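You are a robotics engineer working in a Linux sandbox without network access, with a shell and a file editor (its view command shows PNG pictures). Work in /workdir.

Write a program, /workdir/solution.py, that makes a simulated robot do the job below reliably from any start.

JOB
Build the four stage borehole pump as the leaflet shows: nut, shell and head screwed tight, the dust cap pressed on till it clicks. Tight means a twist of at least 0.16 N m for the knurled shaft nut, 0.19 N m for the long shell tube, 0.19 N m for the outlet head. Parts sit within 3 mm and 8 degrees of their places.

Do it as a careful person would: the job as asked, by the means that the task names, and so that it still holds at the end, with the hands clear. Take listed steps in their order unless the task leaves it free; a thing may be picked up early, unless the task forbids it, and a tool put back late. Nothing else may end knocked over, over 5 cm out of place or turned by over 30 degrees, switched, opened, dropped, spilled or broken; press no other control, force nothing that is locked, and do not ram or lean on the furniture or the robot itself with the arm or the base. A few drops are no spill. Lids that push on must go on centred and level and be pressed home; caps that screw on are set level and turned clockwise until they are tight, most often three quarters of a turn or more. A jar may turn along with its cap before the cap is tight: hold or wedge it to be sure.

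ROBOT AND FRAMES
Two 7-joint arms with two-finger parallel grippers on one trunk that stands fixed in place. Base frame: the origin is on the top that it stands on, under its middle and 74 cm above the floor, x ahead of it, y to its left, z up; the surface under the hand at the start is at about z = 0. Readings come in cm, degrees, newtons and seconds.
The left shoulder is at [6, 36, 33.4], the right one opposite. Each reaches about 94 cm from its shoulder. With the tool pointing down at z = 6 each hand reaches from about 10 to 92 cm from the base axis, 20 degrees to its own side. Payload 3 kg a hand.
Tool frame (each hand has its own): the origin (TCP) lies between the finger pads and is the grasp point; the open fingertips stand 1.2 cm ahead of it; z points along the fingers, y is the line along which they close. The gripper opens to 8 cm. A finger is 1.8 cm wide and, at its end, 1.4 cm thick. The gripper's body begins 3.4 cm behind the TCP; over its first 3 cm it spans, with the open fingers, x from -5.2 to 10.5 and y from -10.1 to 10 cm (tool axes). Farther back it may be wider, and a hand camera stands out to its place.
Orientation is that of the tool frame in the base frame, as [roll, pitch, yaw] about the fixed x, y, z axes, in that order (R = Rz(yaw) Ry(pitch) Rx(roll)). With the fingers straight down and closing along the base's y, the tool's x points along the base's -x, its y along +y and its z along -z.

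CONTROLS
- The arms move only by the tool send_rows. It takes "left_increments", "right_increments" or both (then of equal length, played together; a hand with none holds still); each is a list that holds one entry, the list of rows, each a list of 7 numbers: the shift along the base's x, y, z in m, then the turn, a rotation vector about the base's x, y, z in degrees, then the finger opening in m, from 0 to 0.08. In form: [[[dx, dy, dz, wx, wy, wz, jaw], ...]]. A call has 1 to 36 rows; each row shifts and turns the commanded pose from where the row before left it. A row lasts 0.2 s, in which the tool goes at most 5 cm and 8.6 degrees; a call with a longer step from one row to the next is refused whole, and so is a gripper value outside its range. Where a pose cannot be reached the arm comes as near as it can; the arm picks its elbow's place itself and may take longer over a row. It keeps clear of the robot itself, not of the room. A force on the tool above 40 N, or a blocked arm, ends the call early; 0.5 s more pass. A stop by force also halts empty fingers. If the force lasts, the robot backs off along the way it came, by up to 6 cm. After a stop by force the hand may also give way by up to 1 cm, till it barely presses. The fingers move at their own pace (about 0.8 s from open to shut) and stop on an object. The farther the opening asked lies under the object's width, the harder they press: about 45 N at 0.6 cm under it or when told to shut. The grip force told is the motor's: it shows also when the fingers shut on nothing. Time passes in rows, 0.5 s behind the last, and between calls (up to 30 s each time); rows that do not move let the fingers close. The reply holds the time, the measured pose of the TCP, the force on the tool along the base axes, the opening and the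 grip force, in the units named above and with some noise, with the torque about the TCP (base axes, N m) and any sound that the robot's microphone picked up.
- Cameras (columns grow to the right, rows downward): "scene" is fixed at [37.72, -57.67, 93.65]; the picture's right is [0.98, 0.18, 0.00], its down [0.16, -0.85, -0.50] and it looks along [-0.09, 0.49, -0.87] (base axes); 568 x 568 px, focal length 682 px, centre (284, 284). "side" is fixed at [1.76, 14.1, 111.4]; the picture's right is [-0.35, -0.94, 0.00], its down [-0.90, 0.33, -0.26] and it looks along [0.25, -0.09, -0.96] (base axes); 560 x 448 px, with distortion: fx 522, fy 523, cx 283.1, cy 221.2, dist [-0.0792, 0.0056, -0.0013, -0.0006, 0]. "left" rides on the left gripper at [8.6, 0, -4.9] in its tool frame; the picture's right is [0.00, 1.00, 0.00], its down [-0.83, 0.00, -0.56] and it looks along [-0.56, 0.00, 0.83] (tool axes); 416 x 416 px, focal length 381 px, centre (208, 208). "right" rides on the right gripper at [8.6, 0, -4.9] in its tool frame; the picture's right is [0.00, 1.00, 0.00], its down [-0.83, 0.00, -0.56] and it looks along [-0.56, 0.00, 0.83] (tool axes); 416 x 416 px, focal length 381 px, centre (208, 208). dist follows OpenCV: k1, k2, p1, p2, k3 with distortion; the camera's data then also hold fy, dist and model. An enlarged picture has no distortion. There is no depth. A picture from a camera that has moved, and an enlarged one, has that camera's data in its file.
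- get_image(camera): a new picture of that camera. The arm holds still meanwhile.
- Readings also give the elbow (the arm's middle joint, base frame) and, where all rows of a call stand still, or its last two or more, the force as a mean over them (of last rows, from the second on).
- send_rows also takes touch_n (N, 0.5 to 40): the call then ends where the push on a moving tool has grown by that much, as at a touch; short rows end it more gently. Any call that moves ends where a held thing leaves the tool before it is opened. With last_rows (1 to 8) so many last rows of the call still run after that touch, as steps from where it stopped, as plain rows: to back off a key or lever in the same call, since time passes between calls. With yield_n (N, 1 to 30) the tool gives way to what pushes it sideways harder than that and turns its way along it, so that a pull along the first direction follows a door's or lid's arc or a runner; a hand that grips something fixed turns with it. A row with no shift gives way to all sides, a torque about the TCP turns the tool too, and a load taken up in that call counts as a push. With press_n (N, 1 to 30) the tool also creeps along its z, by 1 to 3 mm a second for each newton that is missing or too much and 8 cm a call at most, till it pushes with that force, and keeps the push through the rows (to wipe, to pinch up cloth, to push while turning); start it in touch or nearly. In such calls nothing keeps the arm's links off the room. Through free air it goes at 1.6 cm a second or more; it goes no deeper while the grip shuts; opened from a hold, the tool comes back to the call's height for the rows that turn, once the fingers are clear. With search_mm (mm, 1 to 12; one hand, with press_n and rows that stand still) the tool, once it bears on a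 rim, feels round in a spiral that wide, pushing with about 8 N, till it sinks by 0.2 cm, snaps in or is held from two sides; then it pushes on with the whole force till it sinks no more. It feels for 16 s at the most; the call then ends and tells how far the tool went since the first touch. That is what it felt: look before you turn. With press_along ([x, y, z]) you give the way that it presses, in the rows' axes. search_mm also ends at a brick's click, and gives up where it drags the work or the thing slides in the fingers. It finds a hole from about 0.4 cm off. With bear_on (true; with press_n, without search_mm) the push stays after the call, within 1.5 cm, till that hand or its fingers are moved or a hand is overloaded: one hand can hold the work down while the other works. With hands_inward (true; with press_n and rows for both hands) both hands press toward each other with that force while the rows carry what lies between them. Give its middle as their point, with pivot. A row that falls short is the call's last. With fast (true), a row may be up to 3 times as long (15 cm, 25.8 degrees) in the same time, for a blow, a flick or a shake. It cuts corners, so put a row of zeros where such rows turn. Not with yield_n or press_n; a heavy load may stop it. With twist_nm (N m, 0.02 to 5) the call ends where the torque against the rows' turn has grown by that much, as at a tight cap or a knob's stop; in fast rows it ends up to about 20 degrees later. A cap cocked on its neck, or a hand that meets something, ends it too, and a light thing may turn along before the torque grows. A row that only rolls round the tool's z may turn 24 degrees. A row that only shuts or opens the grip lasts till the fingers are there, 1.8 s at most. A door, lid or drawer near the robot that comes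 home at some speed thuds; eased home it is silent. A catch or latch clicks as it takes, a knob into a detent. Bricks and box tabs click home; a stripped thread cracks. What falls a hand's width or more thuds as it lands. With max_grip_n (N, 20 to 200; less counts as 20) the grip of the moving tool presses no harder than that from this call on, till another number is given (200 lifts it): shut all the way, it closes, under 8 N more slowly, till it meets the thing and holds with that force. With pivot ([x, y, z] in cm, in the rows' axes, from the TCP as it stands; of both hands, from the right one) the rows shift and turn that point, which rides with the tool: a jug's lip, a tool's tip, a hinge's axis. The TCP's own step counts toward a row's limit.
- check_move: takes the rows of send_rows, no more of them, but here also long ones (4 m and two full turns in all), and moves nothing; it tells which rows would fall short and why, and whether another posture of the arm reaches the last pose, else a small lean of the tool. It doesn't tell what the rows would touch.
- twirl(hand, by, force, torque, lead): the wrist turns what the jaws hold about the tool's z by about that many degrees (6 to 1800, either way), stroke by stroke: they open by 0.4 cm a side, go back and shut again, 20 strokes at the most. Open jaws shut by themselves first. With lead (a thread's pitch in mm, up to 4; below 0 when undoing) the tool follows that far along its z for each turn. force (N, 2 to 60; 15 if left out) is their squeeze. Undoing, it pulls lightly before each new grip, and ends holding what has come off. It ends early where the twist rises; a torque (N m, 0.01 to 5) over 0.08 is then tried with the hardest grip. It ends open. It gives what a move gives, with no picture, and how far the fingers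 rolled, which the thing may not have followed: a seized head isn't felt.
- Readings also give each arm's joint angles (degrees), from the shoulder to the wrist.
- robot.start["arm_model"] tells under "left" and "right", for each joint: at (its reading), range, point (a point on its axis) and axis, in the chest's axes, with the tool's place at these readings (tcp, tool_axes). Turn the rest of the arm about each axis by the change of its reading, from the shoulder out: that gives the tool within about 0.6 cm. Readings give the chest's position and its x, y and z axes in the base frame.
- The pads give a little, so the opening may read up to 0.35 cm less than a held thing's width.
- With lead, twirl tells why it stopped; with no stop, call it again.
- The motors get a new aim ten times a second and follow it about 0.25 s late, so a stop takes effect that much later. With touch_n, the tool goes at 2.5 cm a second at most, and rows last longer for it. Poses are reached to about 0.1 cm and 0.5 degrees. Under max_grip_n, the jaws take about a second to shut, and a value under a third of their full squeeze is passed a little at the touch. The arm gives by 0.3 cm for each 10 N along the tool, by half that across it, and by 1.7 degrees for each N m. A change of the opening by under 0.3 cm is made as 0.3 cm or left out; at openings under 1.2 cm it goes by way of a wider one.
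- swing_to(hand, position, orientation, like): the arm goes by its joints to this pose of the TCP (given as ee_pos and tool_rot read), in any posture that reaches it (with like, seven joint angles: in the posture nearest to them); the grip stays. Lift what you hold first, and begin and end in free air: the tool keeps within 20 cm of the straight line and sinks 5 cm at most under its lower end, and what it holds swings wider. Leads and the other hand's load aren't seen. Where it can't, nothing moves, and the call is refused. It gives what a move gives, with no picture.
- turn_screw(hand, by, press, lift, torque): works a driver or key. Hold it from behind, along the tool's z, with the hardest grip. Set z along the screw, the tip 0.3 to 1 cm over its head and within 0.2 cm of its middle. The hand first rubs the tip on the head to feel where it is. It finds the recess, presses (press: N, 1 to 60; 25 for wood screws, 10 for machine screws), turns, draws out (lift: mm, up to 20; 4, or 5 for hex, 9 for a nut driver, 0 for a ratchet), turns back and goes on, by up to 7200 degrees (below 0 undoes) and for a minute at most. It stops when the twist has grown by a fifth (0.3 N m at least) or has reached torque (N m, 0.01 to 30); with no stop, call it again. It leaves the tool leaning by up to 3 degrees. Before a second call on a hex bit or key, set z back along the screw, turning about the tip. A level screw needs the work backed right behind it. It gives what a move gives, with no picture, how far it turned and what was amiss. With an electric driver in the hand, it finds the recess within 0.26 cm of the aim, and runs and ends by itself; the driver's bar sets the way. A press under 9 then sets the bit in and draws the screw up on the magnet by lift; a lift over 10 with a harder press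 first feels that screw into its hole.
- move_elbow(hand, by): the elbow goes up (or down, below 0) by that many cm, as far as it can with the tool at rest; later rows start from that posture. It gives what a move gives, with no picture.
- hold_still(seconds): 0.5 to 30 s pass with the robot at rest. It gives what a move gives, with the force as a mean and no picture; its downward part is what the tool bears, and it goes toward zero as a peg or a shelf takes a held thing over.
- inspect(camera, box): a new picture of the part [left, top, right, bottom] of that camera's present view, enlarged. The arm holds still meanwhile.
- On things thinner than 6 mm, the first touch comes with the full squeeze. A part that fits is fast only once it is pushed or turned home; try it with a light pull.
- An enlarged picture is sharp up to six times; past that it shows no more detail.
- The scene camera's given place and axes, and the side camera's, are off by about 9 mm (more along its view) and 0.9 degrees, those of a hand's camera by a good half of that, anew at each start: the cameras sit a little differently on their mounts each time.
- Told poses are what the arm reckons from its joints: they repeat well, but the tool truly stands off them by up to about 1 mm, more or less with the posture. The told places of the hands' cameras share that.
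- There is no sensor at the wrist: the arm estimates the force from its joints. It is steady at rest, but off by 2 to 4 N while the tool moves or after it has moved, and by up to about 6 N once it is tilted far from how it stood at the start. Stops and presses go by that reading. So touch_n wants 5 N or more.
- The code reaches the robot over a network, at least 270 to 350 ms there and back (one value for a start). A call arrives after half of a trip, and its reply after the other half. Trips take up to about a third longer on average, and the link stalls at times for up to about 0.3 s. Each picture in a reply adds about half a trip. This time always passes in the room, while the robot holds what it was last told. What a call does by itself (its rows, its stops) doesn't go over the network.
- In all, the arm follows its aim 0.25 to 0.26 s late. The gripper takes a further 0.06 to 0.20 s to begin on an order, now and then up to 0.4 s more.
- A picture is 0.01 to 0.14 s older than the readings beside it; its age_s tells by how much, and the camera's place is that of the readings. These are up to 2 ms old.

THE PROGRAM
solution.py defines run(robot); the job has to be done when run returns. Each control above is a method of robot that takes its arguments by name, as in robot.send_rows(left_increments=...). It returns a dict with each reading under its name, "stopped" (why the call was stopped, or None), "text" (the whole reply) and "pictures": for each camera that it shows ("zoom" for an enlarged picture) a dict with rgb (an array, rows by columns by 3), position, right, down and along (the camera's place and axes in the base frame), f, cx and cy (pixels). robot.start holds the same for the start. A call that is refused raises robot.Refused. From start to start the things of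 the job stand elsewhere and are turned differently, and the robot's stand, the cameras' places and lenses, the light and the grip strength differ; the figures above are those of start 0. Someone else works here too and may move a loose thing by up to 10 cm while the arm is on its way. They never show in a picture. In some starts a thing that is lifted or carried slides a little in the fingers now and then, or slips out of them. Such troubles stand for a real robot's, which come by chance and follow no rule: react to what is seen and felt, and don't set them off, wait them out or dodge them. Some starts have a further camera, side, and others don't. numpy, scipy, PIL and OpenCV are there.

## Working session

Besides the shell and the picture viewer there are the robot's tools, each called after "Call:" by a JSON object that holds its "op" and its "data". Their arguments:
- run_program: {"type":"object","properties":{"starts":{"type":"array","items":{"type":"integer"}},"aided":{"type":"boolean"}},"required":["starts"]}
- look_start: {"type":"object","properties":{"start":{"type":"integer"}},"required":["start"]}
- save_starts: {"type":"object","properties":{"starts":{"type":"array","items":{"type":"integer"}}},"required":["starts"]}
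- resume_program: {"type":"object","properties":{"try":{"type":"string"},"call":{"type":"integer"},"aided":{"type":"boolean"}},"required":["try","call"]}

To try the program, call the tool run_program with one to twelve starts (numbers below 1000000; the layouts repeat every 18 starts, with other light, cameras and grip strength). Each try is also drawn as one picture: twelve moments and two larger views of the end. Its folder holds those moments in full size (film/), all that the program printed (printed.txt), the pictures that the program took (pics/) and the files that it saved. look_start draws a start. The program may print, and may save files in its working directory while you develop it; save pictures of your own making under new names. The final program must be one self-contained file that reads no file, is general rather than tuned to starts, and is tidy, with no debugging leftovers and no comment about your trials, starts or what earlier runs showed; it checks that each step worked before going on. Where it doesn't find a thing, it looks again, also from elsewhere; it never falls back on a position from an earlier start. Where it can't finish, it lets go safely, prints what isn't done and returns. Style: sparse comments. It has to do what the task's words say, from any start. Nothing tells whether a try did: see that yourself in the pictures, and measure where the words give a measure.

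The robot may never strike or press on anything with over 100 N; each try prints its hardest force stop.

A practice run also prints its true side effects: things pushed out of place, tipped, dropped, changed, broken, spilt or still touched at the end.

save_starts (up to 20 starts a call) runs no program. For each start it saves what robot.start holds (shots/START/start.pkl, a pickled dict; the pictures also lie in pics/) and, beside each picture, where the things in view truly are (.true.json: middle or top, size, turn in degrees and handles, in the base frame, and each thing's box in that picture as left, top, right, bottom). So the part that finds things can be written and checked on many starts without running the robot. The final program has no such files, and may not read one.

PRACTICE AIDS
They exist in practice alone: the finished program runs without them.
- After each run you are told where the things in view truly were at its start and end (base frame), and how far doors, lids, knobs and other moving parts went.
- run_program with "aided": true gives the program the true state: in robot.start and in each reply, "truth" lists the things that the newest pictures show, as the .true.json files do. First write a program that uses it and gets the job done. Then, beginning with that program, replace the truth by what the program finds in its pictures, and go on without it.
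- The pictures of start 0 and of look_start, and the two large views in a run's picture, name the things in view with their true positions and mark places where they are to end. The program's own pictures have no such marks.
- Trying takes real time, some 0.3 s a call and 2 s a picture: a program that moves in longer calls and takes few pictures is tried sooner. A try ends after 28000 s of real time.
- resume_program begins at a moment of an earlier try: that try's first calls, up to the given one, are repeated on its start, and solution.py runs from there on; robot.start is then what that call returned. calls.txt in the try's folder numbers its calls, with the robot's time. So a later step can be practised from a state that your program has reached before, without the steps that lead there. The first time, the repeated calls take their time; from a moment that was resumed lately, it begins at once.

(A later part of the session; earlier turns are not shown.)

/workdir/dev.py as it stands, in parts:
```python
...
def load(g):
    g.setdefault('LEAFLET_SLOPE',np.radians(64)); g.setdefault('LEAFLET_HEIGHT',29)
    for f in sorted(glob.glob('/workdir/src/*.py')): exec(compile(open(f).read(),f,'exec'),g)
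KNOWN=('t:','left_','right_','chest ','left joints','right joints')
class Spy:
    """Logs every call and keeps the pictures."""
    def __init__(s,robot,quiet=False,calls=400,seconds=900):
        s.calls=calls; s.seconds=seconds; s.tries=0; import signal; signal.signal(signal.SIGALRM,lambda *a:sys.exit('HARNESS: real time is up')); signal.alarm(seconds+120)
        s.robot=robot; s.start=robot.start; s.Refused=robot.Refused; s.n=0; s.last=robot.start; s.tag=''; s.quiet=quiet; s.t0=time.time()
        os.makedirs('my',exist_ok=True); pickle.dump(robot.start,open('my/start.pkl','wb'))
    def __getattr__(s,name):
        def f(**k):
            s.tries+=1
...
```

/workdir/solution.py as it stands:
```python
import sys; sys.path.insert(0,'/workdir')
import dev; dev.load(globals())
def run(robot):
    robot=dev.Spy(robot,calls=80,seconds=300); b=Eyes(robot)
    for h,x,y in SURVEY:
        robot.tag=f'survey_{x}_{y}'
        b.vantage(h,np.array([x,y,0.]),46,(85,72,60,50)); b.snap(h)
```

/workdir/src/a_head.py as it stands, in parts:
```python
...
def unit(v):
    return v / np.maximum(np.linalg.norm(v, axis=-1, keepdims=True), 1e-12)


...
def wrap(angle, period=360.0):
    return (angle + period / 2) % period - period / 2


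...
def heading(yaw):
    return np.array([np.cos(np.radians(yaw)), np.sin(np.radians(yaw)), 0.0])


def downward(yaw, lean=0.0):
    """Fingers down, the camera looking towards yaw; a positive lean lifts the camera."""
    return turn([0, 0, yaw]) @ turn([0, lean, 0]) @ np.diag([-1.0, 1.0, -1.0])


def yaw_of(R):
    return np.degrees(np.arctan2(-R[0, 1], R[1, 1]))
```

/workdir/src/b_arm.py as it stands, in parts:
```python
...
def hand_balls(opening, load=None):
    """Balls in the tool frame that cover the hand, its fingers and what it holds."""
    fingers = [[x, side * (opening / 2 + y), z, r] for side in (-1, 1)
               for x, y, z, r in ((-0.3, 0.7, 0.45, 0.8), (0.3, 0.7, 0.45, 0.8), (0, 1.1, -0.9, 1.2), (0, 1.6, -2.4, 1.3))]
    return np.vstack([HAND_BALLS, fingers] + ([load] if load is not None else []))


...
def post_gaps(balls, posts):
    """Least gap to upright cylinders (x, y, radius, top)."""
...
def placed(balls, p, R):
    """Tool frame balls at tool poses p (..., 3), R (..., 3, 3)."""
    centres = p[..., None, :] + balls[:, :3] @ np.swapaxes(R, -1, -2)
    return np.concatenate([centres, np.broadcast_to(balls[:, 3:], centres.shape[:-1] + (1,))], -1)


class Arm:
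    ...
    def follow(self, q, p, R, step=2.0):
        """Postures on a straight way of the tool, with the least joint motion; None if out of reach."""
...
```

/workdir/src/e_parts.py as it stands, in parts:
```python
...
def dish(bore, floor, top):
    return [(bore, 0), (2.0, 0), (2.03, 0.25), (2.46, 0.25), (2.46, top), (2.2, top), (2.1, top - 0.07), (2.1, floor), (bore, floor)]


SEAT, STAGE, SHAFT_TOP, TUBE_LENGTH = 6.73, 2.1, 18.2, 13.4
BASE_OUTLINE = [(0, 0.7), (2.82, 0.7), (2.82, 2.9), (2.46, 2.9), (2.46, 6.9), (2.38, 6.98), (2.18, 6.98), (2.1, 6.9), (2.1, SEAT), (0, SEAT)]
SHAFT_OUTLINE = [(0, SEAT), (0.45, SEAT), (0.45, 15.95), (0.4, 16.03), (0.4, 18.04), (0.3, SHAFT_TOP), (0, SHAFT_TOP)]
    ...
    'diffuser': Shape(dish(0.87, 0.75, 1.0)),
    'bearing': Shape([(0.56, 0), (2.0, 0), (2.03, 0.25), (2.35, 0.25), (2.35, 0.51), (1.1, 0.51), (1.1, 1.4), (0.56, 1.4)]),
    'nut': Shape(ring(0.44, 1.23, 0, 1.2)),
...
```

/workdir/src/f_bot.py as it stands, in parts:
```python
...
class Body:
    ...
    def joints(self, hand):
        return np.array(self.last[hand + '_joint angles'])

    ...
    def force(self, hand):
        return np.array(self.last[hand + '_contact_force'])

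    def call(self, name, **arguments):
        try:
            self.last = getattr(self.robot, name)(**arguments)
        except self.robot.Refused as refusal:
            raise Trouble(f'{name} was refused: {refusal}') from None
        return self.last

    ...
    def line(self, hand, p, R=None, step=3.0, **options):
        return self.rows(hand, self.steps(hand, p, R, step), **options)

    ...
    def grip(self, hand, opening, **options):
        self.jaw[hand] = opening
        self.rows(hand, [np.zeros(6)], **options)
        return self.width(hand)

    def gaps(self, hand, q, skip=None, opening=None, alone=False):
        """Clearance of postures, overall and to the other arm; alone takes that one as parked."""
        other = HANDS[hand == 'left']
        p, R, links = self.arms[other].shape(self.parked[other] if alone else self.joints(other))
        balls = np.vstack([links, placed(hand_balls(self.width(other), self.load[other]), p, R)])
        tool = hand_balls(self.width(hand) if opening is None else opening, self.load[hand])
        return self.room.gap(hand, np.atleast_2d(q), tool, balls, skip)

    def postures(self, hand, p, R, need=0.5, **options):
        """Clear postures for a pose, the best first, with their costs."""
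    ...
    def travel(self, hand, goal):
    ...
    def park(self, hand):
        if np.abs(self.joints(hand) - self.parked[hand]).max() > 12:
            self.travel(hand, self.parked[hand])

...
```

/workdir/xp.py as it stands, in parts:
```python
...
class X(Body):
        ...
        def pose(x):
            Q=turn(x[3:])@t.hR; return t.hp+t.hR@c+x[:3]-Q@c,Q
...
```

```bash
cd /workdir; cat runs/014_start0/solution.py; python3 - <<'E'
import pickle,collections
c=pickle.load(open('/workdir/runs/014_start0/checks.pkl','rb'))
print(len(c)); print(c[0])
import re
for r in c:
    t=r[-1]
    if 'every row' in t: print(r[:-1])
E
```

```text
import sys; sys.path.insert(0,'/workdir')
import dev; dev.load(globals()); exec(open('/workdir/xp.py').read())
def run(robot):
    robot=dev.Spy(robot,calls=330,seconds=600); b=X(robot); out=[]; rng=np.random.default_rng(0)
    b.park('left'); b.park('right'); b.grip('left',6.5); b.grip('right',6.5)
    for h,P,targets in (('right',(30,20,12),[(6,36),(2,30),(6,44),(0,10)]),('right',(24,0,14),[(0,0),(0,-8),(0,8),(6,36),(3,-30)]),('left',(30,-18,12),[(6,-36),(2,-30),(6,-44),(0,-10)]),('left',(24,2,14),[(0,0),(0,8),(0,-8),(6,-36),(3,30)])):
        b.use(h); b.go(h,P,downward(60 if h=='right' else -60)); p,R=b.pose(h); q=b.joints(h); n=0
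        for _ in range(400):
            T=np.array([*targets[rng.integers(len(targets))],rng.choice([1.5,1.5,8])]); yaw=rng.uniform(-130,130)+(60 if h=='right' else -60); lean=rng.choice([0,0,-20,20,40])
            w=rotvec(downward(yaw,lean)@R.T); way=b.arms[h].follow(q,p,turn(w)@R)
            if way is None: continue
            r=robot.check_move(**{h+'_increments':[[[0,0,0,*w.tolist(),.065],[*((T-p)/100).tolist(),0,0,0,.065]]]})
            out.append(dict(h=h,q=way[-1],p=p,T=T,R=turn(w)@R,text=r['text'],last={k:v for k,v in b.last.items() if k!='pictures'})); n+=1
            if n>=55: break
    pickle.dump(out,open('checks.pkl','wb'))
220
{'h': 'right', 'q': array([ 73.16519505,  27.5399458 ,  -6.52995587, 114.27847715,
         4.85236243,  38.43430368,  63.42078403]), 'p': array([30.01, 19.99, 11.97]), 'T': array([ 0. , 10. ,  1.5]), 'R': array([[-9.99996818e-01, -2.52279359e-03,  1.49779928e-19],
       [-2.52279359e-03,  9.99996818e-01,  1.39433289e-19],
       [-1.35788241e-20,  8.02997074e-20, -1.00000000e+00]]), 'text': "right hand would fall short: row 2 (row 2: the arm would meet the robot's body; short by 8.2 cm and 0.0 degrees; no clear posture reaches the last pose from here)", 'last': {'stopped': None, 'text': "t: 14.4\nleft_ee_pos: [45.86, 35.99, 41.76]\nleft_tool_rot: [179.7, 0.1, 160.0]\nleft_contact_force: [-2.3, 0.9, -0.9]\nleft_wrist_torque: [-0.15, -0.01, -0.04]\nleft_grip_width: 6.5\nleft_finger_force: 0.1\nleft_joint angles: [4.4, -29.2, -3.6, 135.1, -2.0, 73.9, -18.2]\nleft_elbow: [-2.2, 37.1, 64.98]\nright_ee_pos: [30.01, 19.99, 11.97]\nright_tool_rot: [-179.9, 0.1, -120.1]\nright_contact_force: [1.1, -0.4, 0.4]\nright_wrist_torque: [0.05, -0.1, 0.3]\nright_grip_width: 6.5\nright_finger_force: 0.0\nright_joint angles: [62.8, 27.3, 4.1, 114.5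, -3.2, 38.2, 9.1]\nright_elbow: [15.4, -16.28, 57.7]\nright joints allow a turn about the tool's z of: [140.0, -250.0]\nchest position: [-0.01, -0.01, 33.41]\nchest axes: [[1.0, 0.0001, 0.0], [-0.0001, 1.0, 0.0], [0.0, 0.0, 1.0]]", 't': 14.4, 'left_ee_pos': [45.86, 35.99, 41.76], 'left_tool_rot': [179.7, 0.1, 160.0], 'left_contact_force': [-2.3, 0.9, -0.9], 'left_wrist_torque': [-0.15, -0.01, -0.04], 'left_grip_width': 6.5, 'left_finger_force': 0.1, 'left_joint angles': [4.4, -29.2, -3.6, 135.1, -2.0, 73.9, -18.2], 'left_elbow': [-2.2, 37.1, 64.98], 'right_ee_pos': [30.01, 19.99, 11.97], 'right_tool_rot': [-179.9, 0.1, -120.1], 'right_contact_force': [1.1, -0.4, 0.4], 'right_wrist_torque': [0.05, -0.1, 0.3], 'right_grip_width': 6.5, 'right_finger_force': 0.0, 'right_joint angles': [62.8, 27.3, 4.1, 114.5, -3.2, 38.2, 9.1], 'right_elbow': [15.4, -16.28, 57.7], "right joints allow a turn about the tool's z of": [140.0, -250.0], 'chest position': [-0.01, -0.01, 33.41], 'chest axes': [[1.0, 0.0001, 0.0], [-0.0001, 1.0, 0.0], [0.0, 0.0, 1.0]], 'truth': [{'name': 'strainer sleeve', 'centre': [25.7, 20.9, 1.4], 'size': [5.4, 5.4, 2.8], 'yaw': -80.0, 'tilt': 0, 'foot_top_z': [0.0, 2.8]}, {'name': 'stage bowl', 'centre': [11.4, -8.1, 0.8], 'size': [4.9, 4.9, 1.6], 'yaw': 74.0, 'tilt': 0, 'foot_top_z': [0.0, 1.6]}, {'name': 'stage impeller', 'centre': [47.3, -5.7, 0.9], 'size': [3.7, 3.5, 1.8], 'yaw': 15.0, 'tilt': 0, 'foot_top_z': [0.0, 1.8]}, {'name': 'diffuser plate', 'centre': [19.4, 36.0, 0.5], 'size': [4.9, 4.9, 1.0], 'yaw': 58.0, 'tilt': 0, 'foot_top_z': [0.0, 1.0]}, {'name': 'stage bowl', 'centre': [27.6, 3.3, 0.8], 'size': [4.9, 4.9, 1.6], 'yaw': -58.0, 'tilt': 0, 'foot_top_z': [0.0, 1.6]}, {'name': 'stage impeller', 'centre': [37.9, -36.4, 0.9], 'size': [3.7, 3.5, 1.8],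 'yaw': -25.0, 'tilt': 0, 'foot_top_z': [0.0, 1.8]}, {'name': 'diffuser plate', 'centre': [36.2, 25.2, 0.5], 'size': [4.9, 4.9, 1.0], 'yaw': 114.0, 'tilt': 0, 'foot_top_z': [0.0, 1.0]}, {'name': 'stage bowl', 'centre': [35.1, 14.2, 0.8], 'size': [4.9, 4.9, 1.6], 'yaw': 64.0, 'tilt': 0, 'foot_top_z': [0.0, 1.6]}, {'name': 'stage impeller', 'centre': [27.2, -25.3, 0.9], 'size': [3.7, 3.5, 1.8], 'yaw': 167.0, 'tilt': 0, 'foot_top_z': [0.0, 1.8]}, {'name': 'diffuser plate', 'centre': [3.7, -21.6, 0.5], 'size': [4.9, 4.9, 1.0], 'yaw': -147.0, 'tilt': 0, 'foot_top_z': [0.0, 1.0]}, {'name': 'stage bowl', 'centre': [11.3, 6.8, 0.8], 'size': [4.9, 4.9, 1.6], 'yaw': -146.0, 'tilt': 0, 'foot_top_z': [0.0, 1.6]}, {'name': 'stage impeller', 'centre': [35.0, -4.5, 0.9], 'size': [3.7, 3.5, 1.8], 'yaw': -165.0, 'tilt': 0, 'foot_top_z': [0.0, 1.8]}, {'name': 'diffuser plate', 'centre': [41.3, -17.5, 0.5], 'size': [4.9, 4.9, 1.0], 'yaw': -23.0, 'tilt': 0, 'foot_top_z': [0.0, 1.0]}, {'name': 'top bearing', 'centre': [14.0, 19.0, 0.7], 'size': [4.7, 4.7, 1.4], 'yaw': 58.0, 'tilt': 0, 'foot_top_z': [0.0, 1.4]}, {'name': 'check valve', 'centre': [32.7, -17.5, 2.1], 'size': [2.4, 2.4, 4.2], 'yaw': -96.0, 'tilt': 0, 'foot_top_z': [0.0, 4.2]}, {'name': 'knurled shaft nut', 'centre': [40.8, -8.4, 0.6], 'size': [2.5, 2.5, 1.2], 'yaw': -108.0, 'tilt': 0, 'foot_top_z': [0.0, 1.2]}]}}Traceback (most recent call last):
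  File "<stdin>", line 6, in <module>
KeyError: -1
```

```bash
cd /workdir; cat > /tmp/t.py <<'E'
import dev,re; dev.load(globals())
import pickle
np.set_printoptions(precision=1,suppress=True,linewidth=170)
c=pickle.load(open('/workdir/runs/014_start0/checks.pkl','rb'))
rows=[]
for r in c:
    m=re.search(r"row (\d): (.*?); short by ([\d.]+) cm",r['text'])
    if not m or "robot's body" not in m[2] and 'other arm' not in m[2]: continue
    s=float(m[3]); P=r['T']+unit(r['p']-r['T'])*s
    foot=np.array([6,36 if r['h']=='right' else -36,0]); d=(foot-P)*[1,1,0]
    if np.linalg.norm(d)>24: continue
    R=r['R']; lean=np.degrees(np.arcsin(R[2,0])); rel=wrap(np.degrees(np.arctan2(d[1],d[0]))-yaw_of(R))
    rows.append((round(lean),round(abs(rel)),round(np.linalg.norm(d),1),round(P[2],1),m[2][-9:],r['h'][0],(P-foot)[:2]*[1,1 if r['h']=='right' else -1]))
for r in sorted(rows,key=lambda r:r[:2]): print(*r)
E
python3 - < /tmp/t.py
```

```text
-20 12 14.0 7.2 ot's body r [13. -5.]
-20 14 14.0 7.2 ot's body r [13. -5.]
-20 27 14.3 5.8 other arm l [  6.1 -12.9]
-20 34 23.6 9.0 ot's body r [  1.2 -23.6]
-20 52 16.2 7.0 ot's body l [ 10.6 -12.2]
-20 55 17.5 6.7 other arm l [  7.5 -15.9]
-20 56 17.1 10.3 ot's body l [ 13.7 -10.3]
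-20 102 22.8 5.9 ot's body r [  6.7 -21.8]
-20 108 21.1 9.3 ot's body l [ 17.8 -11.3]
-20 109 21.0 10.9 other arm l [ 17.7 -11.2]
-20 114 22.8 6.5 ot's body r [  8.2 -21.3]
-20 122 22.3 11.3 other arm r [  9.9 -19.9]
-20 139 20.8 9.0 other arm r [ 17.3 -11.5]
0 2 19.1 8.7 other arm l [16.4 -9.7]
0 5 15.9 7.3 ot's body r [13.2 -8.8]
0 9 16.5 8.0 other arm r [14.9 -6.9]
0 9 18.8 7.9 other arm l [ 13.2 -13.4]
0 12 18.2 10.6 other arm l [15.8 -9.1]
0 12 18.2 7.9 other arm l [ 14.6 -10.9]
0 25 15.9 7.3 ot's body r [13.2 -8.8]
0 25 18.6 10.5 other arm l [ 14.9 -11.2]
0 27 16.9 8.2 other arm r [15.3 -7.3]
0 27 15.9 7.1 ot's body r [ 11.1 -11.4]
0 29 18.0 10.6 other arm l [15.6 -8.9]
0 36 16.2 6.5 other arm r [  7.3 -14.5]
0 36 19.2 10.5 other arm l [ 13.6 -13.5]
0 37 18.3 7.9 other arm l [ 14.7 -11. ]
0 46 18.1 8.3 other arm l [15.7 -9. ]
0 55 18.7 8.3 ot's body r [ 15.6 -10.4]
0 55 19.1 10.5 other arm l [ 15.3 -11.5]
0 57 18.9 7.4 ot's body r [  8.4 -16.9]
0 63 23.9 3.7 ot's body r [  0.4 -23.9]
0 75 20.4 7.6 ot's body l [  8.7 -18.5]
0 92 20.3 11.0 ot's body r [  9.1 -18.1]
0 92 20.6 10.7 ot's body l [ 16.5 -12.4]
0 93 23.6 4.1 ot's body r [  1.4 -23.5]
0 95 20.7 9.0 ot's body r [ 16.  -13.1]
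0 97 20.7 7.7 ot's body l [  8.8 -18.7]
0 103 20.3 10.9 ot's body l [ 17.3 -10.7]
0 111 20.1 9.2 ot's body r [17.6 -9.6]
0 120 19.5 9.0 other arm r [17.2 -9.2]
0 126 19.0 8.0 other arm l [ 13.4 -13.4]
0 132 23.6 5.1 ot's body l [  4.4 -23.2]
0 135 17.9 8.3 other arm l [15.6 -8.8]
0 141 18.5 8.2 other arm r [ 15.4 -10.3]
0 143 23.0 5.1 ot's body r [  4.2 -22.6]
0 148 19.4 10.5 other arm l [ 13.8 -13.6]
0 161 22.8 9.6 ot's body r [  5.8 -22.1]
0 165 18.2 10.6 other arm l [15.8 -9.1]
0 170 19.4 10.5 other arm l [ 13.8 -13.6]
0 178 20.7 9.0 ot's body r [ 16.  -13.1]
20 17 23.0 7.1 other arm r [  9.9 -20.7]
20 43 23.8 6.8 other arm l [  9.3 -21.9]
20 48 23.7 11.4 other arm l [ 10.1 -21.4]
20 50 20.2 7.7 ot's body r [  9. -18.]
20 59 22.7 10.0 other arm r [ 19.5 -11.5]
20 72 21.1 8.0 ot's body r [  9.4 -18.9]
20 75 21.2 7.8 ot's body l [  9.  -19.2]
20 79 21.4 9.0 ot's body l [ 17.2 -12.8]
20 80 21.0 9.1 ot's body r [ 17.4 -11.6]
20 84 20.7 9.0 other arm r [ 16.  -13.1]
20 101 20.4 8.6 ot's body l [ 16.3 -12.2]
20 113 19.3 8.2 ot's body l [ 15.4 -11.5]
20 115 18.2 8.6 ot's body r [16.2 -8.2]
20 119 18.2 10.6 ot's body l [15.8 -9.1]
20 121 18.2 7.9 ot's body l [ 14.6 -10.9]
20 140 14.8 10.0 ot's body r [  9.9 -11. ]
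20 141 13.9 9.8 ot's body r [  9.  -10.6]
20 143 15.0 7.5 other arm r [13.9 -5.9]
20 158 17.6 6.8 ot's body l [  7.5 -15.9]
40 62 21.8 11.1 other arm r [ 18.9 -10.9]
40 62 22.8 6.5 ot's body r [  8.3 -21.2]
40 69 22.9 10.0 ot's body r [  9. -21.]
40 79 22.8 6.4 ot's body r [  8.  -21.4]
40 81 20.9 9.0 ot's body r [ 16.2 -13.2]
40 106 18.4 8.6 ot's body r [16.4 -8.4]
40 112 17.3 8.3 ot's body r [15.5 -7.5]
40 120 17.6 10.3 other arm l [ 12.  -12.9]
40 132 14.6 10.2 ot's body r [13.5 -5.5]
40 139 16.3 10.3 other arm l [  7.  -14.8]
40 144 0.0 1.5 other arm l [ 0. -0.]
40 148 14.0 6.4 other arm l [11.2 -8.4]
40 148 24.0 4.2 ot's body l [  1.8 -23.9]
40 151 13.5 6.4 ot's body r [11.3 -7.5]
40 156 12.9 6.2 ot's body r [10.7 -7.1]
40 161 12.8 6.1 ot's body r [10.6 -7.1]
40 162 0.0 1.5 other arm l [ 0. -0.]
40 167 12.0 9.9 ot's body l [11.3 -4.2]
40 176 12.0 6.4 ot's body l [11.3 -4.2]
40 177 11.6 6.4 other arm r [11.1 -3.1]
```

```bash
cd /workdir; sed -i 's/^SEAT, STAGE, SHAFT_TOP, TUBE_LENGTH = .*/SEAT, STAGE, SHAFT_TOP, TUBE_LENGTH = 6.8, 2.2, 18.2, 13.4/' src/e_parts.py
python3 - <<'E'
s=open('/workdir/src/e_parts.py').read()
s=s.replace("(2.03, 0.25), (2.46, 0.25)","(2.03, 0.2), (2.46, 0.2)").replace("(2.03, 0.25), (2.35, 0.25)","(2.03, 0.2), (2.35, 0.2)")
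s=s.replace("(2.82, 2.9), (2.46, 2.9), (2.46, 6.9), (2.38, 6.98), (2.18, 6.98), (2.1, 6.9)","(2.82, 2.97), (2.46, 2.97), (2.46, 6.92), (2.38, 7.0), (2.18, 7.0), (2.1, 6.92)")
open('/workdir/src/e_parts.py','w').write(s)
s=open('/workdir/dev.py').read()
s=s.replace("class Spy:","def tofile():\n    os.makedirs('my',exist_ok=True); out=sys.stdout; sys.stdout=open('my/log.txt','w',buffering=1); return out\nclass Spy:")
open('/workdir/dev.py','w').write(s)
E
sed -n 40,62p runs/013_start0/printed.txt | cut -c1-260
cat > solution.py <<'E'
import sys; sys.path.insert(0,'/workdir')
import dev; dev.load(globals()); exec(open('/workdir/xp.py').read())
def run(robot):
    con=dev.tofile(); robot=dev.Spy(robot,calls=900,seconds=800); b=X(robot); out=[]
    b.park('left'); b.park('right'); b.grip('left',6.5); b.grip('right',6.5)
    for h,foot,bearings in (('right',(6,36,0),(-85,-45,0,45)),('left',(6,-36,0),(0,70))):
      for be in bearings:
        for rel,lean in ((0,0),(0,-20),(180,20),(180,30),(180,40),(180,48),(155,40),(205,40),(25,0),(-25,0)):
            R=downward(be+180-rel,lean); z=1.2*np.cos(np.radians(lean))+.9*np.sin(np.radians(abs(lean)))+.2
            P=foot+24*heading(be)+12*UP
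            try:
                b.use(h); q,c=b.postures(h,foot+15*heading(be)+z*UP,R,-9)
                way=next((w for w in (b.arms[h].follow(q0,P,R) for q0 in q) if w is not None and b.gaps(h,w[-1])[0][0]>.3),None)
                if way is None: print(h,be,rel,lean,'no posture',file=con); continue
                b.travel(h,way[-1])
            except Trouble as e: print(h,be,rel,lean,e,file=con); continue
            p=b.aim[h][0]; lo,hi=8,20; why=''
            for _ in range(5):
                d=(lo+hi)/2; T=foot+d*heading(be)+z*UP
                r=robot.check_move(**{h+'_increments':[[[*((T-p)/100).tolist(),0,0,0,.065]]]})
                if 'every row' in r['text']: hi=d
                else: lo=d; why=r['text'][42:85]
            print(h,be,rel,lean,hi,why[-32:],file=con); out.append((h,be,rel,lean,hi,b.joints(h),b.joints(HANDS[h=='left'])))
    pickle.dump(out,open('checks.pkl','wb'))
E
```

```text
  [26] inspect right over_diffuser
  located diffuser (np.float64(0.6997670868822805), array([19.37, 35.91,  0.02, -0.  ]))
  [27] 301.4 send_rows r n6 d[-2.05, 1.69, -7.49] w[-0.0, 0.0, 0.0] j6.5  -> [19.68, 35.66, 2.7] [-179.9, 19.8, -40.0] F[0.2, -0.2, 0.2] Tz0.39 w6.5 0.0
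      >> right hand out of reach, approached as far as the arm can: row 6 (row 6: the arm would meet the robot's body; short by 1.1 cm and 0.0 degrees)
  [28] 303.1 send_rows r n1 d[0.0, 0.0, 0.0] w[0.0, 0.0, 0.0] j0.0 {'max_grip_n': 200} -> [19.76, 35.68, 2.72] [-179.9, 19.9, -40.0] F[0.3, -0.1, 0.2] Tz0.33 w0.0 35.0
  [29] 305.8 send_rows r n9 d[2.1, -1.76, 7.52] w[0.0, 0.0, 0.0] j0.0  -> [21.83, 33.88, 10.26] [-179.9, 19.9, -40.0] F[0.6, -0.5, -2.0] Tz0.29 w0.0 35.3
  [30] 307.5 send_rows r n1 d[0.0, 0.0, 0.0] w[0.0, 0.0, 0.0] j6.5  -> [21.82, 33.89, 10.25] [-179.9, 19.9, -40.0] F[0.4, -0.7, -2.1] Tz0.27 w6.56 0.0
  [31] 308.6 send_rows r n1 d[-0.31, 0.25, -1.04] w[0.0, 0.0, 0.0] j6.5  -> [21.49, 34.11, 9.23] [-180.0, 19.9, -40.0] F[1.1, -0.4, -0.7] Tz0.14 w6.56 0.2
  [32] 310.1 hold_still r  {'seconds': 0.5} -> [21.5, 34.1, 9.24] [-179.9, 19.9, -40.0] F[1.2, -0.4, -0.9] Tz0.12 w6.56 0.0
  [33] inspect right over_diffuser
  located diffuser (np.float64(0.6983413941017101), array([19.37, 35.92,  0.02,  0.42]))
  [34] 313.0 send_rows r n6 d[-2.01, 1.79, -7.5] w[0.1, 0.2, 0.0] j6.5  -> [19.75, 35.58, 2.99] [-179.9, 19.9, -40.0] F[0.6, -1.4, 0.6] Tz0.26 w6.56 0.2
      >> right hand out of reach, approached as far as the arm can: row 6 (row 6: the arm would meet the robot's body; short by 1.3 cm and 0.0 degrees)
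  [35] 314.6 send_rows r n1 d[0.0, 0.0, 0.0] w[0.0, 0.0, 0.0] j0.0 {'max_grip_n': 200} -> [19.79, 35.61, 2.98] [179.8, 20.1, -40.1] F[1.1, -1.0, -0.9] Tz0.2 w0.0 35.1
  [36] 317.4 send_rows r n8 d[2.1, -1.76, 7.52] w[0.0, 0.0, 0.0] j0.0  -> [21.91, 33.85, 10.52] [179.8, 20.1, -40.1] F[0.4, 0.1, -0.2] Tz0.26 w0.0 34.8
  [37] 319.1 send_rows r n1 d[0.0, 0.0, 0.0] w[0.0, 0.0, 0.0] j6.5  -> [21.93, 33.85, 10.51] [179.8, 20.1, -40.1] F[0.4, 0.1, -0.3] Tz0.26 w6.49 0.0
  [38] 320.3 send_rows r n1 d[-0.38, 0.34, -1.33] w[0.0, 0.0, 0.0] j6.5  -> [21.56, 34.2, 9.17] [179.8, 20.1, -40.1] F[0.6, -0.1, -1.0] Tz0.38 w6.49 0.1
  [39] 321.7 hold_still r  {'seconds': 0.5} -> [21.55, 34.19, 9.17] [179.8, 20.1, -40.1] F[0.6, -0.1, -1.0] Tz0.38 w6.49 0.0
  [40] inspect right over_diffuser
  located diffuser (np.float64(0.695211243187132), array([19.38, 35.92,  0.02, -1.47]))
  [41] 324.5 send_rows r n6 d[-1.99, 1.77, -7.51] w[-0.0, 0.1, 0.0] j6.5  -> [19.83, 35.71, 2.79] [179.8, 20.1, -40.1] F[1.9, -1.0, -0.9] Tz0.34 w6.49 0.0
      >> right hand out of reach, approached as far as the arm can: row 6 (row 6: the arm would meet the robot's body; short by 1.2 cm and 0.0 degrees)
  [42] 326.2 send_rows r n1 d[0.0, 0.0, 0.0] w[0.0, 0.0, 0.0] j0.0 {'max_grip_n': 200} -> [19.83, 35.71, 2.76] [179.8, 20.1, -40.1] F[2.1, -1.1, -1.1] Tz0.34 w0.0 35.2
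```

Call:
{"op": "run_program", "data": {"starts": [0]}}

```text
start 0: the program ran to its end; ended at 310 s after 264 calls; force stops 0; side effects: none; picture: runs/016_start0/film.png
truly, at the start (base frame, cm): strainer sleeve middle [25.7, 20.9, 1.4], turned -80.0 degrees; stage bowl middle [11.4, -8.1, 0.8], turned 74.0 degrees; stage impeller middle [47.3, -5.7, 0.9], turned 15.0 degrees; diffuser plate middle [19.4, 36.0, 0.5], turned 58.0 degrees; stage bowl middle [27.6, 3.3, 0.8], turned -58.0 degrees; stage impeller middle [37.9, -36.4, 0.9], turned -25.0 degrees; diffuser plate middle [36.2, 25.2, 0.5], turned 114.0 degrees; stage bowl middle [35.1, 14.2, 0.8], turned 64.0 degrees; stage impeller middle [27.2, -25.3, 0.9], turned 167.0 degrees; diffuser plate middle [3.7, -21.6, 0.5], turned -147.0 degrees; stage bowl middle [11.3, 6.8, 0.8], turned -146.0 degrees; stage impeller middle [35.0, -4.5, 0.9], turned -165.0 degrees; diffuser plate middle [41.3, -17.5, 0.5], turned -23.0 degrees; top bearing middle [14.0, 19.0, 0.7], turned 58.0 degrees; check valve middle [32.7, -17.5, 2.1], turned -96.0 degrees; knurled shaft nut middle [40.8, -8.4, 0.6], turned -108.0 degrees
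truly, at the end (base frame, cm): strainer sleeve middle [25.7, 20.9, 1.4], turned -80.0 degrees; stage bowl middle [11.4, -8.1, 0.8], turned 74.0 degrees; stage impeller middle [47.3, -5.7, 0.9], turned 15.0 degrees; diffuser plate middle [19.4, 36.0, 0.5], turned 58.0 degrees; stage bowl middle [27.6, 3.3, 0.8], turned -58.0 degrees; stage impeller middle [37.9, -36.4, 0.9], turned -25.0 degrees; diffuser plate middle [36.2, 25.2, 0.5], turned 114.0 degrees; stage bowl middle [35.1, 14.2, 0.8], turned 64.0 degrees; stage impeller middle [27.2, -25.3, 0.9], turned 167.0 degrees; diffuser plate middle [3.7, -21.6, 0.5], turned -147.0 degrees; stage bowl middle [11.3, 6.8, 0.8], turned -146.0 degrees; stage impeller middle [35.0, -4.5, 0.9], turned -165.0 degrees; diffuser plate middle [41.3, -17.5, 0.5], turned -23.0 degrees; top bearing middle [14.0, 19.0, 0.7], turned 58.0 degrees; check valve middle [32.7, -17.5, 2.1], turned -96.0 degrees; knurled shaft nut middle [40.8, -8.4, 0.6], turned -108.0 degrees
ld meet the robot's body; short
right -85 180 30 16.25 uld meet the robot's body; short
right -85 180 40 14.375 uld meet the robot's body; short
right -85 180 48 no posture
right -85 155 40 14.375 uld meet the robot's body; short
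right -85 205 40 no posture
right -85 25 0 no posture
right -85 -25 0 no posture
right -45 0 0 15.875 uld meet the robot's body; short
right -45 0 -20 14.0 uld meet the robot's body; short
right -45 180 20 18.5 uld meet the robot's body; short
right -45 180 30 16.625 uld meet the robot's body; short
right -45 180 40 14.75 uld meet the robot's body; short
right -45 180 48 13.25 uld meet the robot's body; short
right -45 155 40 14.75 uld meet the robot's body; short
right -45 205 40 14.75 uld meet the robot's body; short
right -45 25 0 15.875 uld meet the robot's body; short
right -45 -25 0 15.875 uld meet the robot's body; short
right 0 0 0 15.5 uld meet the other arm; short by
right 0 0 -20 13.625 uld meet the robot's body; short
right 0 180 20 no clear way for the right arm
right 0 180 30 no posture
right 0 180 40 no posture
right 0 180 48 no posture
right 0 155 40 no posture
right 0 205 40 no clear way for the right arm
right 0 25 0 15.5 uld meet the other arm; short by
right 0 -25 0 15.5 uld meet the robot's body; short
right 45 0 0 no posture
right 45 0 -20 no posture
right 45 180 20 no posture
right 45 180 30 no posture
right 45 180 40 no posture
right 45 180 48 no posture
right 45 155 40 no posture
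right 45 205 40 no posture
right 45 25 0 no posture
right 45 -25 0 no posture
left 0 0 0 16.25 ld meet the other arm; short by 
left 0 0 -20 13.625 ld meet the robot's body; short 
left 0 180 20 18.125 ld meet the robot's body; short 
left 0 180 30 16.25 ld meet the robot's body; short 
left 0 180 40 no posture
left 0 180 48 no posture
left 0 155 40 14.375 ld meet the robot's body; short 
left 0 205 40 no posture
left 0 25 0 16.25 ld meet the other arm; short by 
left 0 -25 0 15.875 ld meet the other arm; short by 
left 70 0 0 15.5 ld meet the robot's body; short 
left 70 0 -20 14.0 ld meet the robot's body; short 
left 70 180 20 no clear way for the left arm
left 70 180 30 16.25 ld meet the robot's body; short 
left 70 180 40 14.375 ld meet the robot's body; short 
left 70 180 48 13.25 ld meet the robot's body; short 
left 70 155 40 14.75 ld meet the robot's body; short 
left 70 205 40 14.75 ld meet the robot's body; short 
left 70 25 0 15.875 ld meet the robot's body; short 
left 70 -25 0 15.875 ld meet the robot's body; short
```

```bash
cd /workdir; cat > solution.py <<'E'
import sys; sys.path.insert(0,'/workdir')
import dev; dev.load(globals()); exec(open('/workdir/xp.py').read())
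def run(robot):
    con=dev.tofile(); robot=dev.Spy(robot,calls=200,seconds=600); b=X(robot); h='right'
    b.park('left'); b.grip(h,5); P=np.array([52,-52,0.])
    for lean in (0,-20,-27,-35,-45,40,48,55,62,70):
        R=downward(170 if lean>0 else 150,lean)
        hb=placed(hand_balls(5),np.zeros(3),R); low=-(hb[:,2]-hb[:,3]).min()
        try: b.go(h,P+(low+4)*UP,R)
        except Trouble as e: print(lean,e,file=con); continue
        b.line(h,P+(low+1.2)*UP,R,touch_n=6); f0=b.force(h)
        why=b.line(h,P+(low-2)*UP,R,step=.1,touch_n=5); b.call('hold_still',seconds=.5)
        p,Q=b.pose(h); print(lean,round(low,2),p,round(np.degrees(np.arcsin(Q[2,0])),1),b.force(h)-f0,b.last[h+'_wrist_torque'],bool(why),file=con)
        b.line(h,p+6*UP)
E
```

```text
(no output)
```

Call:
{"op": "run_program", "data": {"starts": [0]}}

```text
start 0: the program ran to its end; ended at 98 s after 39 calls; force stops 0; side effects: none; picture: runs/017_start0/film.png
truly, at the start (base frame, cm): strainer sleeve middle [25.7, 20.9, 1.4], turned -80.0 degrees; stage bowl middle [11.4, -8.1, 0.8], turned 74.0 degrees; stage impeller middle [47.3, -5.7, 0.9], turned 15.0 degrees; diffuser plate middle [19.4, 36.0, 0.5], turned 58.0 degrees; stage bowl middle [27.6, 3.3, 0.8], turned -58.0 degrees; stage impeller middle [37.9, -36.4, 0.9], turned -25.0 degrees; diffuser plate middle [36.2, 25.2, 0.5], turned 114.0 degrees; stage bowl middle [35.1, 14.2, 0.8], turned 64.0 degrees; stage impeller middle [27.2, -25.3, 0.9], turned 167.0 degrees; diffuser plate middle [3.7, -21.6, 0.5], turned -147.0 degrees; stage bowl middle [11.3, 6.8, 0.8], turned -146.0 degrees; stage impeller middle [35.0, -4.5, 0.9], turned -165.0 degrees; diffuser plate middle [41.3, -17.5,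 0.5], turned -23.0 degrees; top bearing middle [14.0, 19.0, 0.7], turned 58.0 degrees; check valve middle [32.7, -17.5, 2.1], turned -96.0 degrees; knurled shaft nut middle [40.8, -8.4, 0.6], turned -108.0 degrees
truly, at the end (base frame, cm): strainer sleeve middle [25.7, 20.9, 1.4], turned -80.0 degrees; stage bowl middle [11.4, -8.1, 0.8], turned 74.0 degrees; stage impeller middle [47.3, -5.7, 0.9], turned 15.0 degrees; diffuser plate middle [19.4, 36.0, 0.5], turned 58.0 degrees; stage bowl middle [27.6, 3.3, 0.8], turned -58.0 degrees; stage impeller middle [37.9, -36.4, 0.9], turned -25.0 degrees; diffuser plate middle [36.2, 25.2, 0.5], turned 114.0 degrees; stage bowl middle [35.1, 14.2, 0.8], turned 64.0 degrees; stage impeller middle [27.2, -25.3, 0.9], turned 167.0 degrees; diffuser plate middle [3.7, -21.6, 0.5], turned -147.0 degrees; stage bowl middle [11.3, 6.8, 0.8], turned -146.0 degrees; stage impeller middle [35.0, -4.5, 0.9], turned -165.0 degrees; diffuser plate middle [41.3, -17.5, 0.5], turned -23.0 degrees; top bearing middle [14.0, 19.0, 0.7], turned 58.0 degrees; check valve middle [32.7, -17.5, 2.1], turned -96.0 degrees; knurled shaft nut middle [40.8, -8.4, 0.6], turned -108.0 degrees
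0 1.25 [ 52.04 -51.99   1.25] -0.0 [-0.8 -1.2  1.2] [0.38, 0.11, 0.16] True
-20 1.33 [ 51.97 -51.97   1.45] -19.7 [-0.7 -0.5  0.1] [0.21, 0.09, 0.52] True
-27 1.34 [ 51.98 -52.02   1.5 ] -27.3 [ 0.1 -1.  -0.6] [0.38, 0.15, 0.27] True
-35 2.68 [ 51.99 -52.     1.51] -35.2 [ 0.4  0.7 -0.2] [0.08, 0.08, 0.41] True
-45 the right hand cannot get to [ 52. -52.   9.]
40 1.34 [ 52.04 -51.98   1.5 ] 39.8 [-1.  -1.3  0.6] [0.36, 0.22, 0.5] True
48 1.32 [ 51.98 -51.98   1.49] 48.0 [-0.9  0.  -0.2] [0.14, -0.08, 0.56] True
55 the right hand cannot get to [ 52. -52.   6.]
62 the right hand cannot get to [ 52. -52.   7.]
70 3.96 [ 52.02 -51.98   3.35] 70.0 [-0.4 -1.3  0.2] [0.31, -0.1, 0.6] True
```

```bash
cd /workdir; ls runs/017_start0/film; grep -n "touch_n': 5" -A2 runs/017_start0/my/log.txt | cut -c1-230 | head -30
```

```text
00_0s.png
01_9s.png
02_21s.png
03_26s.png
04_34s.png
05_47s.png
06_55s.png
07_67s.png
08_75s.png
09_83s.png
10_95s.png
11_98s.png
5:  [5] 14.6 send_rows r n33 d[0.0, 0.0, -3.2] w[0.0, 0.0, 0.0] j5.0 {'touch_n': 5} -> [52.04, -51.99, 1.24] [-179.9, 0.0, -30.2] F[0.6, -1.9, 1.1] Tz0.17 w5.0 0.0
6-      >> stopped in row 15 (right hand): the force on the tool changed by as much as was asked; the commanded pose now lies on the row's line, as far along as the tool got
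7-  [6] 16.0 hold_still r  {'seconds': 0.5} -> [52.04, -51.99, 1.25] [-179.8, 0.0, -30.2] F[0.7, -1.9, 1.2] Tz0.16 w5.0 0.0
--
11:  [10] 24.8 send_rows r n32 d[0.0, 0.0, -3.2] w[0.0, -0.0, 0.0] j5.0 {'touch_n': 5} -> [51.97, -51.97, 1.44] [180.0, 19.7, -29.9] F[0.3, 0.3, 1.7] Tz0.51 w5.0 0.1
12-      >> stopped in row 14 (right hand): the force on the tool changed by as much as was asked; the commanded pose now lies on the row's line, as far along as the tool got
13-  [11] 26.1 hold_still r  {'seconds': 0.5} -> [51.97, -51.97, 1.45] [179.9, 19.7, -30.0] F[0.5, 0.3, 1.4] Tz0.52 w5.0 0.0
--
17:  [15] 34.4 send_rows r n33 d[0.0, 0.0, -3.2] w[0.0, 0.0, -0.0] j5.0 {'touch_n': 5} -> [51.98, -52.02, 1.5] [180.0, 27.3, -29.9] F[1.0, -0.6, -0.5] Tz0.26 w5.0 0.0
18-      >> stopped in row 14 (right hand): the force on the tool changed by as much as was asked; the commanded pose now lies on the row's line, as far along as the tool got
19-  [16] 35.8 hold_still r  {'seconds': 0.5} -> [51.98, -52.02, 1.5] [179.9, 27.3, -29.9] F[1.0, -0.7, -0.9] Tz0.27 w5.0 0.1
--
23:  [20] 46.6 send_rows r n33 d[0.0, 0.0, -3.2] w[0.0, 0.0, 0.0] j5.0 {'touch_n': 5} -> [51.99, -52.0, 1.51] [-180.0, 35.2, -29.9] F[1.8, -1.0, -0.4] Tz0.37 w5.0 0.0
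24-      >> stopped in row 26 (right hand): the force on the tool changed by as much as was asked; the commanded pose now lies on the row's line, as far along as the tool got
25-  [21] 48.0 hold_still r  {'seconds': 0.5} -> [51.99, -52.0, 1.51] [-180.0, 35.2, -29.9] F[1.9, -1.0, -0.7] Tz0.41 w5.0 0.1
--
30:  [26] 65.2 send_rows r n33 d[0.0, 0.0, -3.2] w[-0.0, -0.0, 0.0] j5.0 {'touch_n': 5} -> [52.04, -51.98, 1.5] [-180.0, -39.8, -10.1] F[1.7, -1.4, 0.8] Tz0.5 w5.0 0.0
31-      >> stopped in row 13 (right hand): the force on the tool changed by as much as was asked; the commanded pose now lies on the row's line, as far along as the tool got
32-  [27] 66.7 hold_still r  {'seconds': 0.5} -> [52.04, -51.98, 1.5] [-179.9, -39.8, -10.1] F[1.6, -1.6, 0.6] Tz0.5 w5.0 0.1
--
36:  [31] 75.2 send_rows r n32 d[0.0, 0.0, -3.2] w[-0.0, -0.0, 0.0] j5.0 {'touch_n': 5} -> [51.98, -51.98, 1.49] [179.9, -48.0, -10.0] F[0.5, -1.2, 0.5] Tz0.55 w5.0 0.2
37-      >> stopped in row 14 (right hand): the force on the tool changed by as much as was asked; the commanded pose now lies on the row's line, as far along as the tool got
38-  [32] 76.7 hold_still r  {'seconds': 0.5} -> [51.98, -51.98, 1.49] [179.9, -48.0, -10.0] F[0.5, -1.0, 0.3] Tz0.56 w5.0 0.6
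--
43:  [37] 95.2 send_rows r n32 d[0.0, 0.0, -3.2] w[-0.0, -0.0, 0.0] j5.0 {'touch_n': 5} -> [52.02, -51.99, 3.34] [179.9, -69.9, -9.9] F[1.9, -1.2, 0.1] Tz0.57 w5.0 0.0
44-      >> stopped in row 21 (right hand): the force on the tool changed by as much as was asked; the commanded pose now lies on the row's line, as far along as the tool got
45-  [38] 96.5 hold_still r  {'seconds': 0.5} -> [52.02, -51.98, 3.35] [179.9, -70.0, -9.9] F[1.4, -1.4, 0.2] Tz0.6 w5.0 0.0
```

View /workdir/runs/017_start0/film.png

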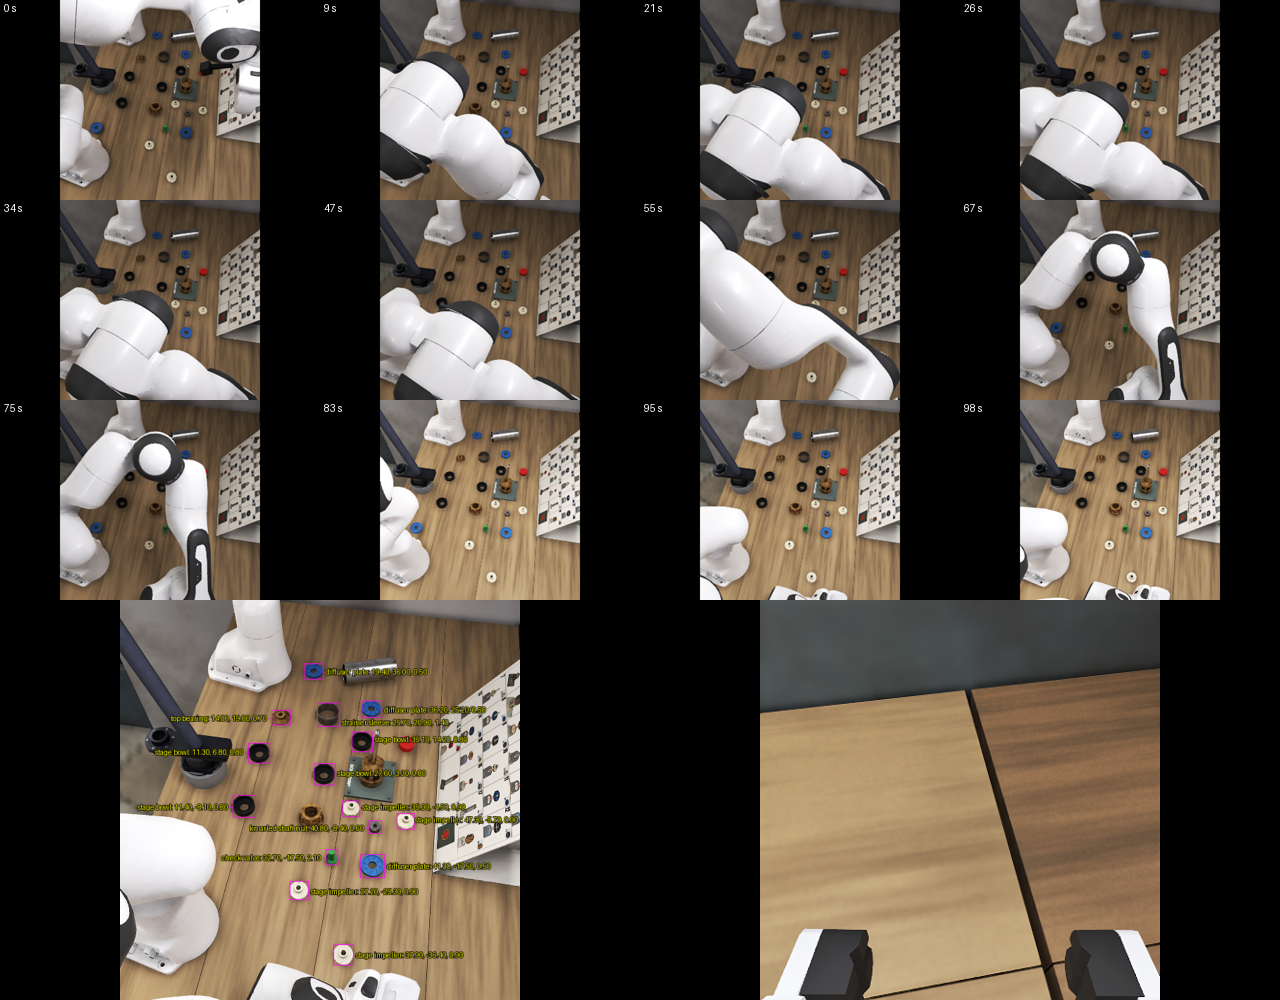

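```bash
cd /workdir; cat > /tmp/t.py <<'E'
import dev,re; dev.load(globals())
import pickle
np.set_printoptions(precision=1,suppress=True,linewidth=170)
c=pickle.load(open('/workdir/runs/016_start0/checks.pkl','rb'))
D=[]
for h,be,rel,lean,hi,q,qo in c:
    z=1.2*np.cos(np.radians(lean))+.9*np.sin(np.radians(abs(lean)))+.2
    R=downward(be+180-rel,lean); B=placed(HAND_BALLS,(hi-.19)*heading(be)+z*UP,R)
    g=post_gaps(B,[(0,0,7.4,6),(0,0,6.3,16)]); i=g.argmin()
    print(h,be,rel,lean,hi,round(g[i],1),i,B[i].round(1), round(np.hypot(*B[i,:2])-B[i,3],1))
E
python3 - < /tmp/t.py
```

```text
right -85 0 -20 13.625 2.8 16 [  1.1 -12.1   8.7   2.7] 9.5
right -85 180 20 18.125 2.7 17 [  1.  -11.1  10.5   2.2] 9.0
right -85 180 30 16.25 2.4 17 [  1.  -10.9  11.6   2.2] 8.7
right -85 180 40 14.375 2.3 17 [  0.9 -10.8  12.3   2.2] 8.6
right -85 155 40 14.375 2.7 17 [ -0.4 -11.2  12.3   2.2] 9.0
right -45 0 0 15.875 2.3 16 [ 8.5 -8.5  7.6  2.7] 9.4
right -45 0 -20 14.0 3.1 16 [ 8.9 -8.9  8.7  2.7] 9.8
right -45 180 20 18.5 3.0 17 [ 8.2 -8.2 10.5  2.2] 9.3
right -45 180 30 16.625 2.8 17 [ 8.  -8.  11.6  2.2] 9.1
right -45 180 40 14.75 2.7 17 [ 7.9 -7.9 12.3  2.2] 9.0
right -45 180 48 13.25 2.7 17 [ 7.9 -7.9 12.7  2.2] 9.0
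right -45 155 40 14.75 3.1 17 [ 7.2 -9.2 12.3  2.2] 9.4
right -45 205 40 14.75 3.1 17 [ 9.2 -7.2 12.3  2.2] 9.4
right -45 25 0 15.875 2.7 16 [ 9.9 -7.7  7.6  2.7] 9.8
right -45 -25 0 15.875 2.7 16 [ 7.7 -9.9  7.6  2.7] 9.8
right 0 0 0 15.5 1.9 16 [11.7  0.   7.6  2.7] 9.0
right 0 0 -20 13.625 2.8 16 [12.2  0.   8.7  2.7] 9.5
right 0 25 0 15.5 2.3 16 [12.   1.5  7.6  2.7] 9.4
right 0 -25 0 15.5 2.3 16 [12.  -1.5  7.6  2.7] 9.4
left 0 0 0 16.25 2.6 16 [12.5  0.   7.6  2.7] 9.8
left 0 0 -20 13.625 2.8 16 [12.2  0.   8.7  2.7] 9.5
left 0 180 20 18.125 2.7 17 [11.2  0.  10.5  2.2] 9.0
left 0 180 30 16.25 2.4 17 [10.9  0.  11.6  2.2] 8.7
left 0 155 40 14.375 2.7 17 [11.2 -1.4 12.3  2.2] 9.0
left 0 25 0 16.25 3.0 16 [12.8  1.5  7.6  2.7] 10.2
left 0 -25 0 15.875 2.7 16 [12.4 -1.5  7.6  2.7] 9.8
left 70 0 0 15.5 1.9 16 [ 4.  11.   7.6  2.7] 9.0
left 70 0 -20 14.0 3.1 16 [ 4.3 11.8  8.7  2.7] 9.8
left 70 180 30 16.25 2.4 17 [ 3.7 10.3 11.6  2.2] 8.7
left 70 180 40 14.375 2.3 17 [ 3.7 10.2 12.3  2.2] 8.6
left 70 180 48 13.25 2.7 17 [ 3.8 10.6 12.7  2.2] 9.0
left 70 155 40 14.75 3.1 17 [ 5.3 10.4 12.3  2.2] 9.4
left 70 205 40 14.75 3.1 17 [ 2.6 11.3 12.3  2.2] 9.4
left 70 25 0 15.875 2.7 16 [ 2.8 12.2  7.6  2.7] 9.8
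left 70 -25 0 15.875 2.7 16 [ 5.7 11.2  7.6  2.7] 9.8
```

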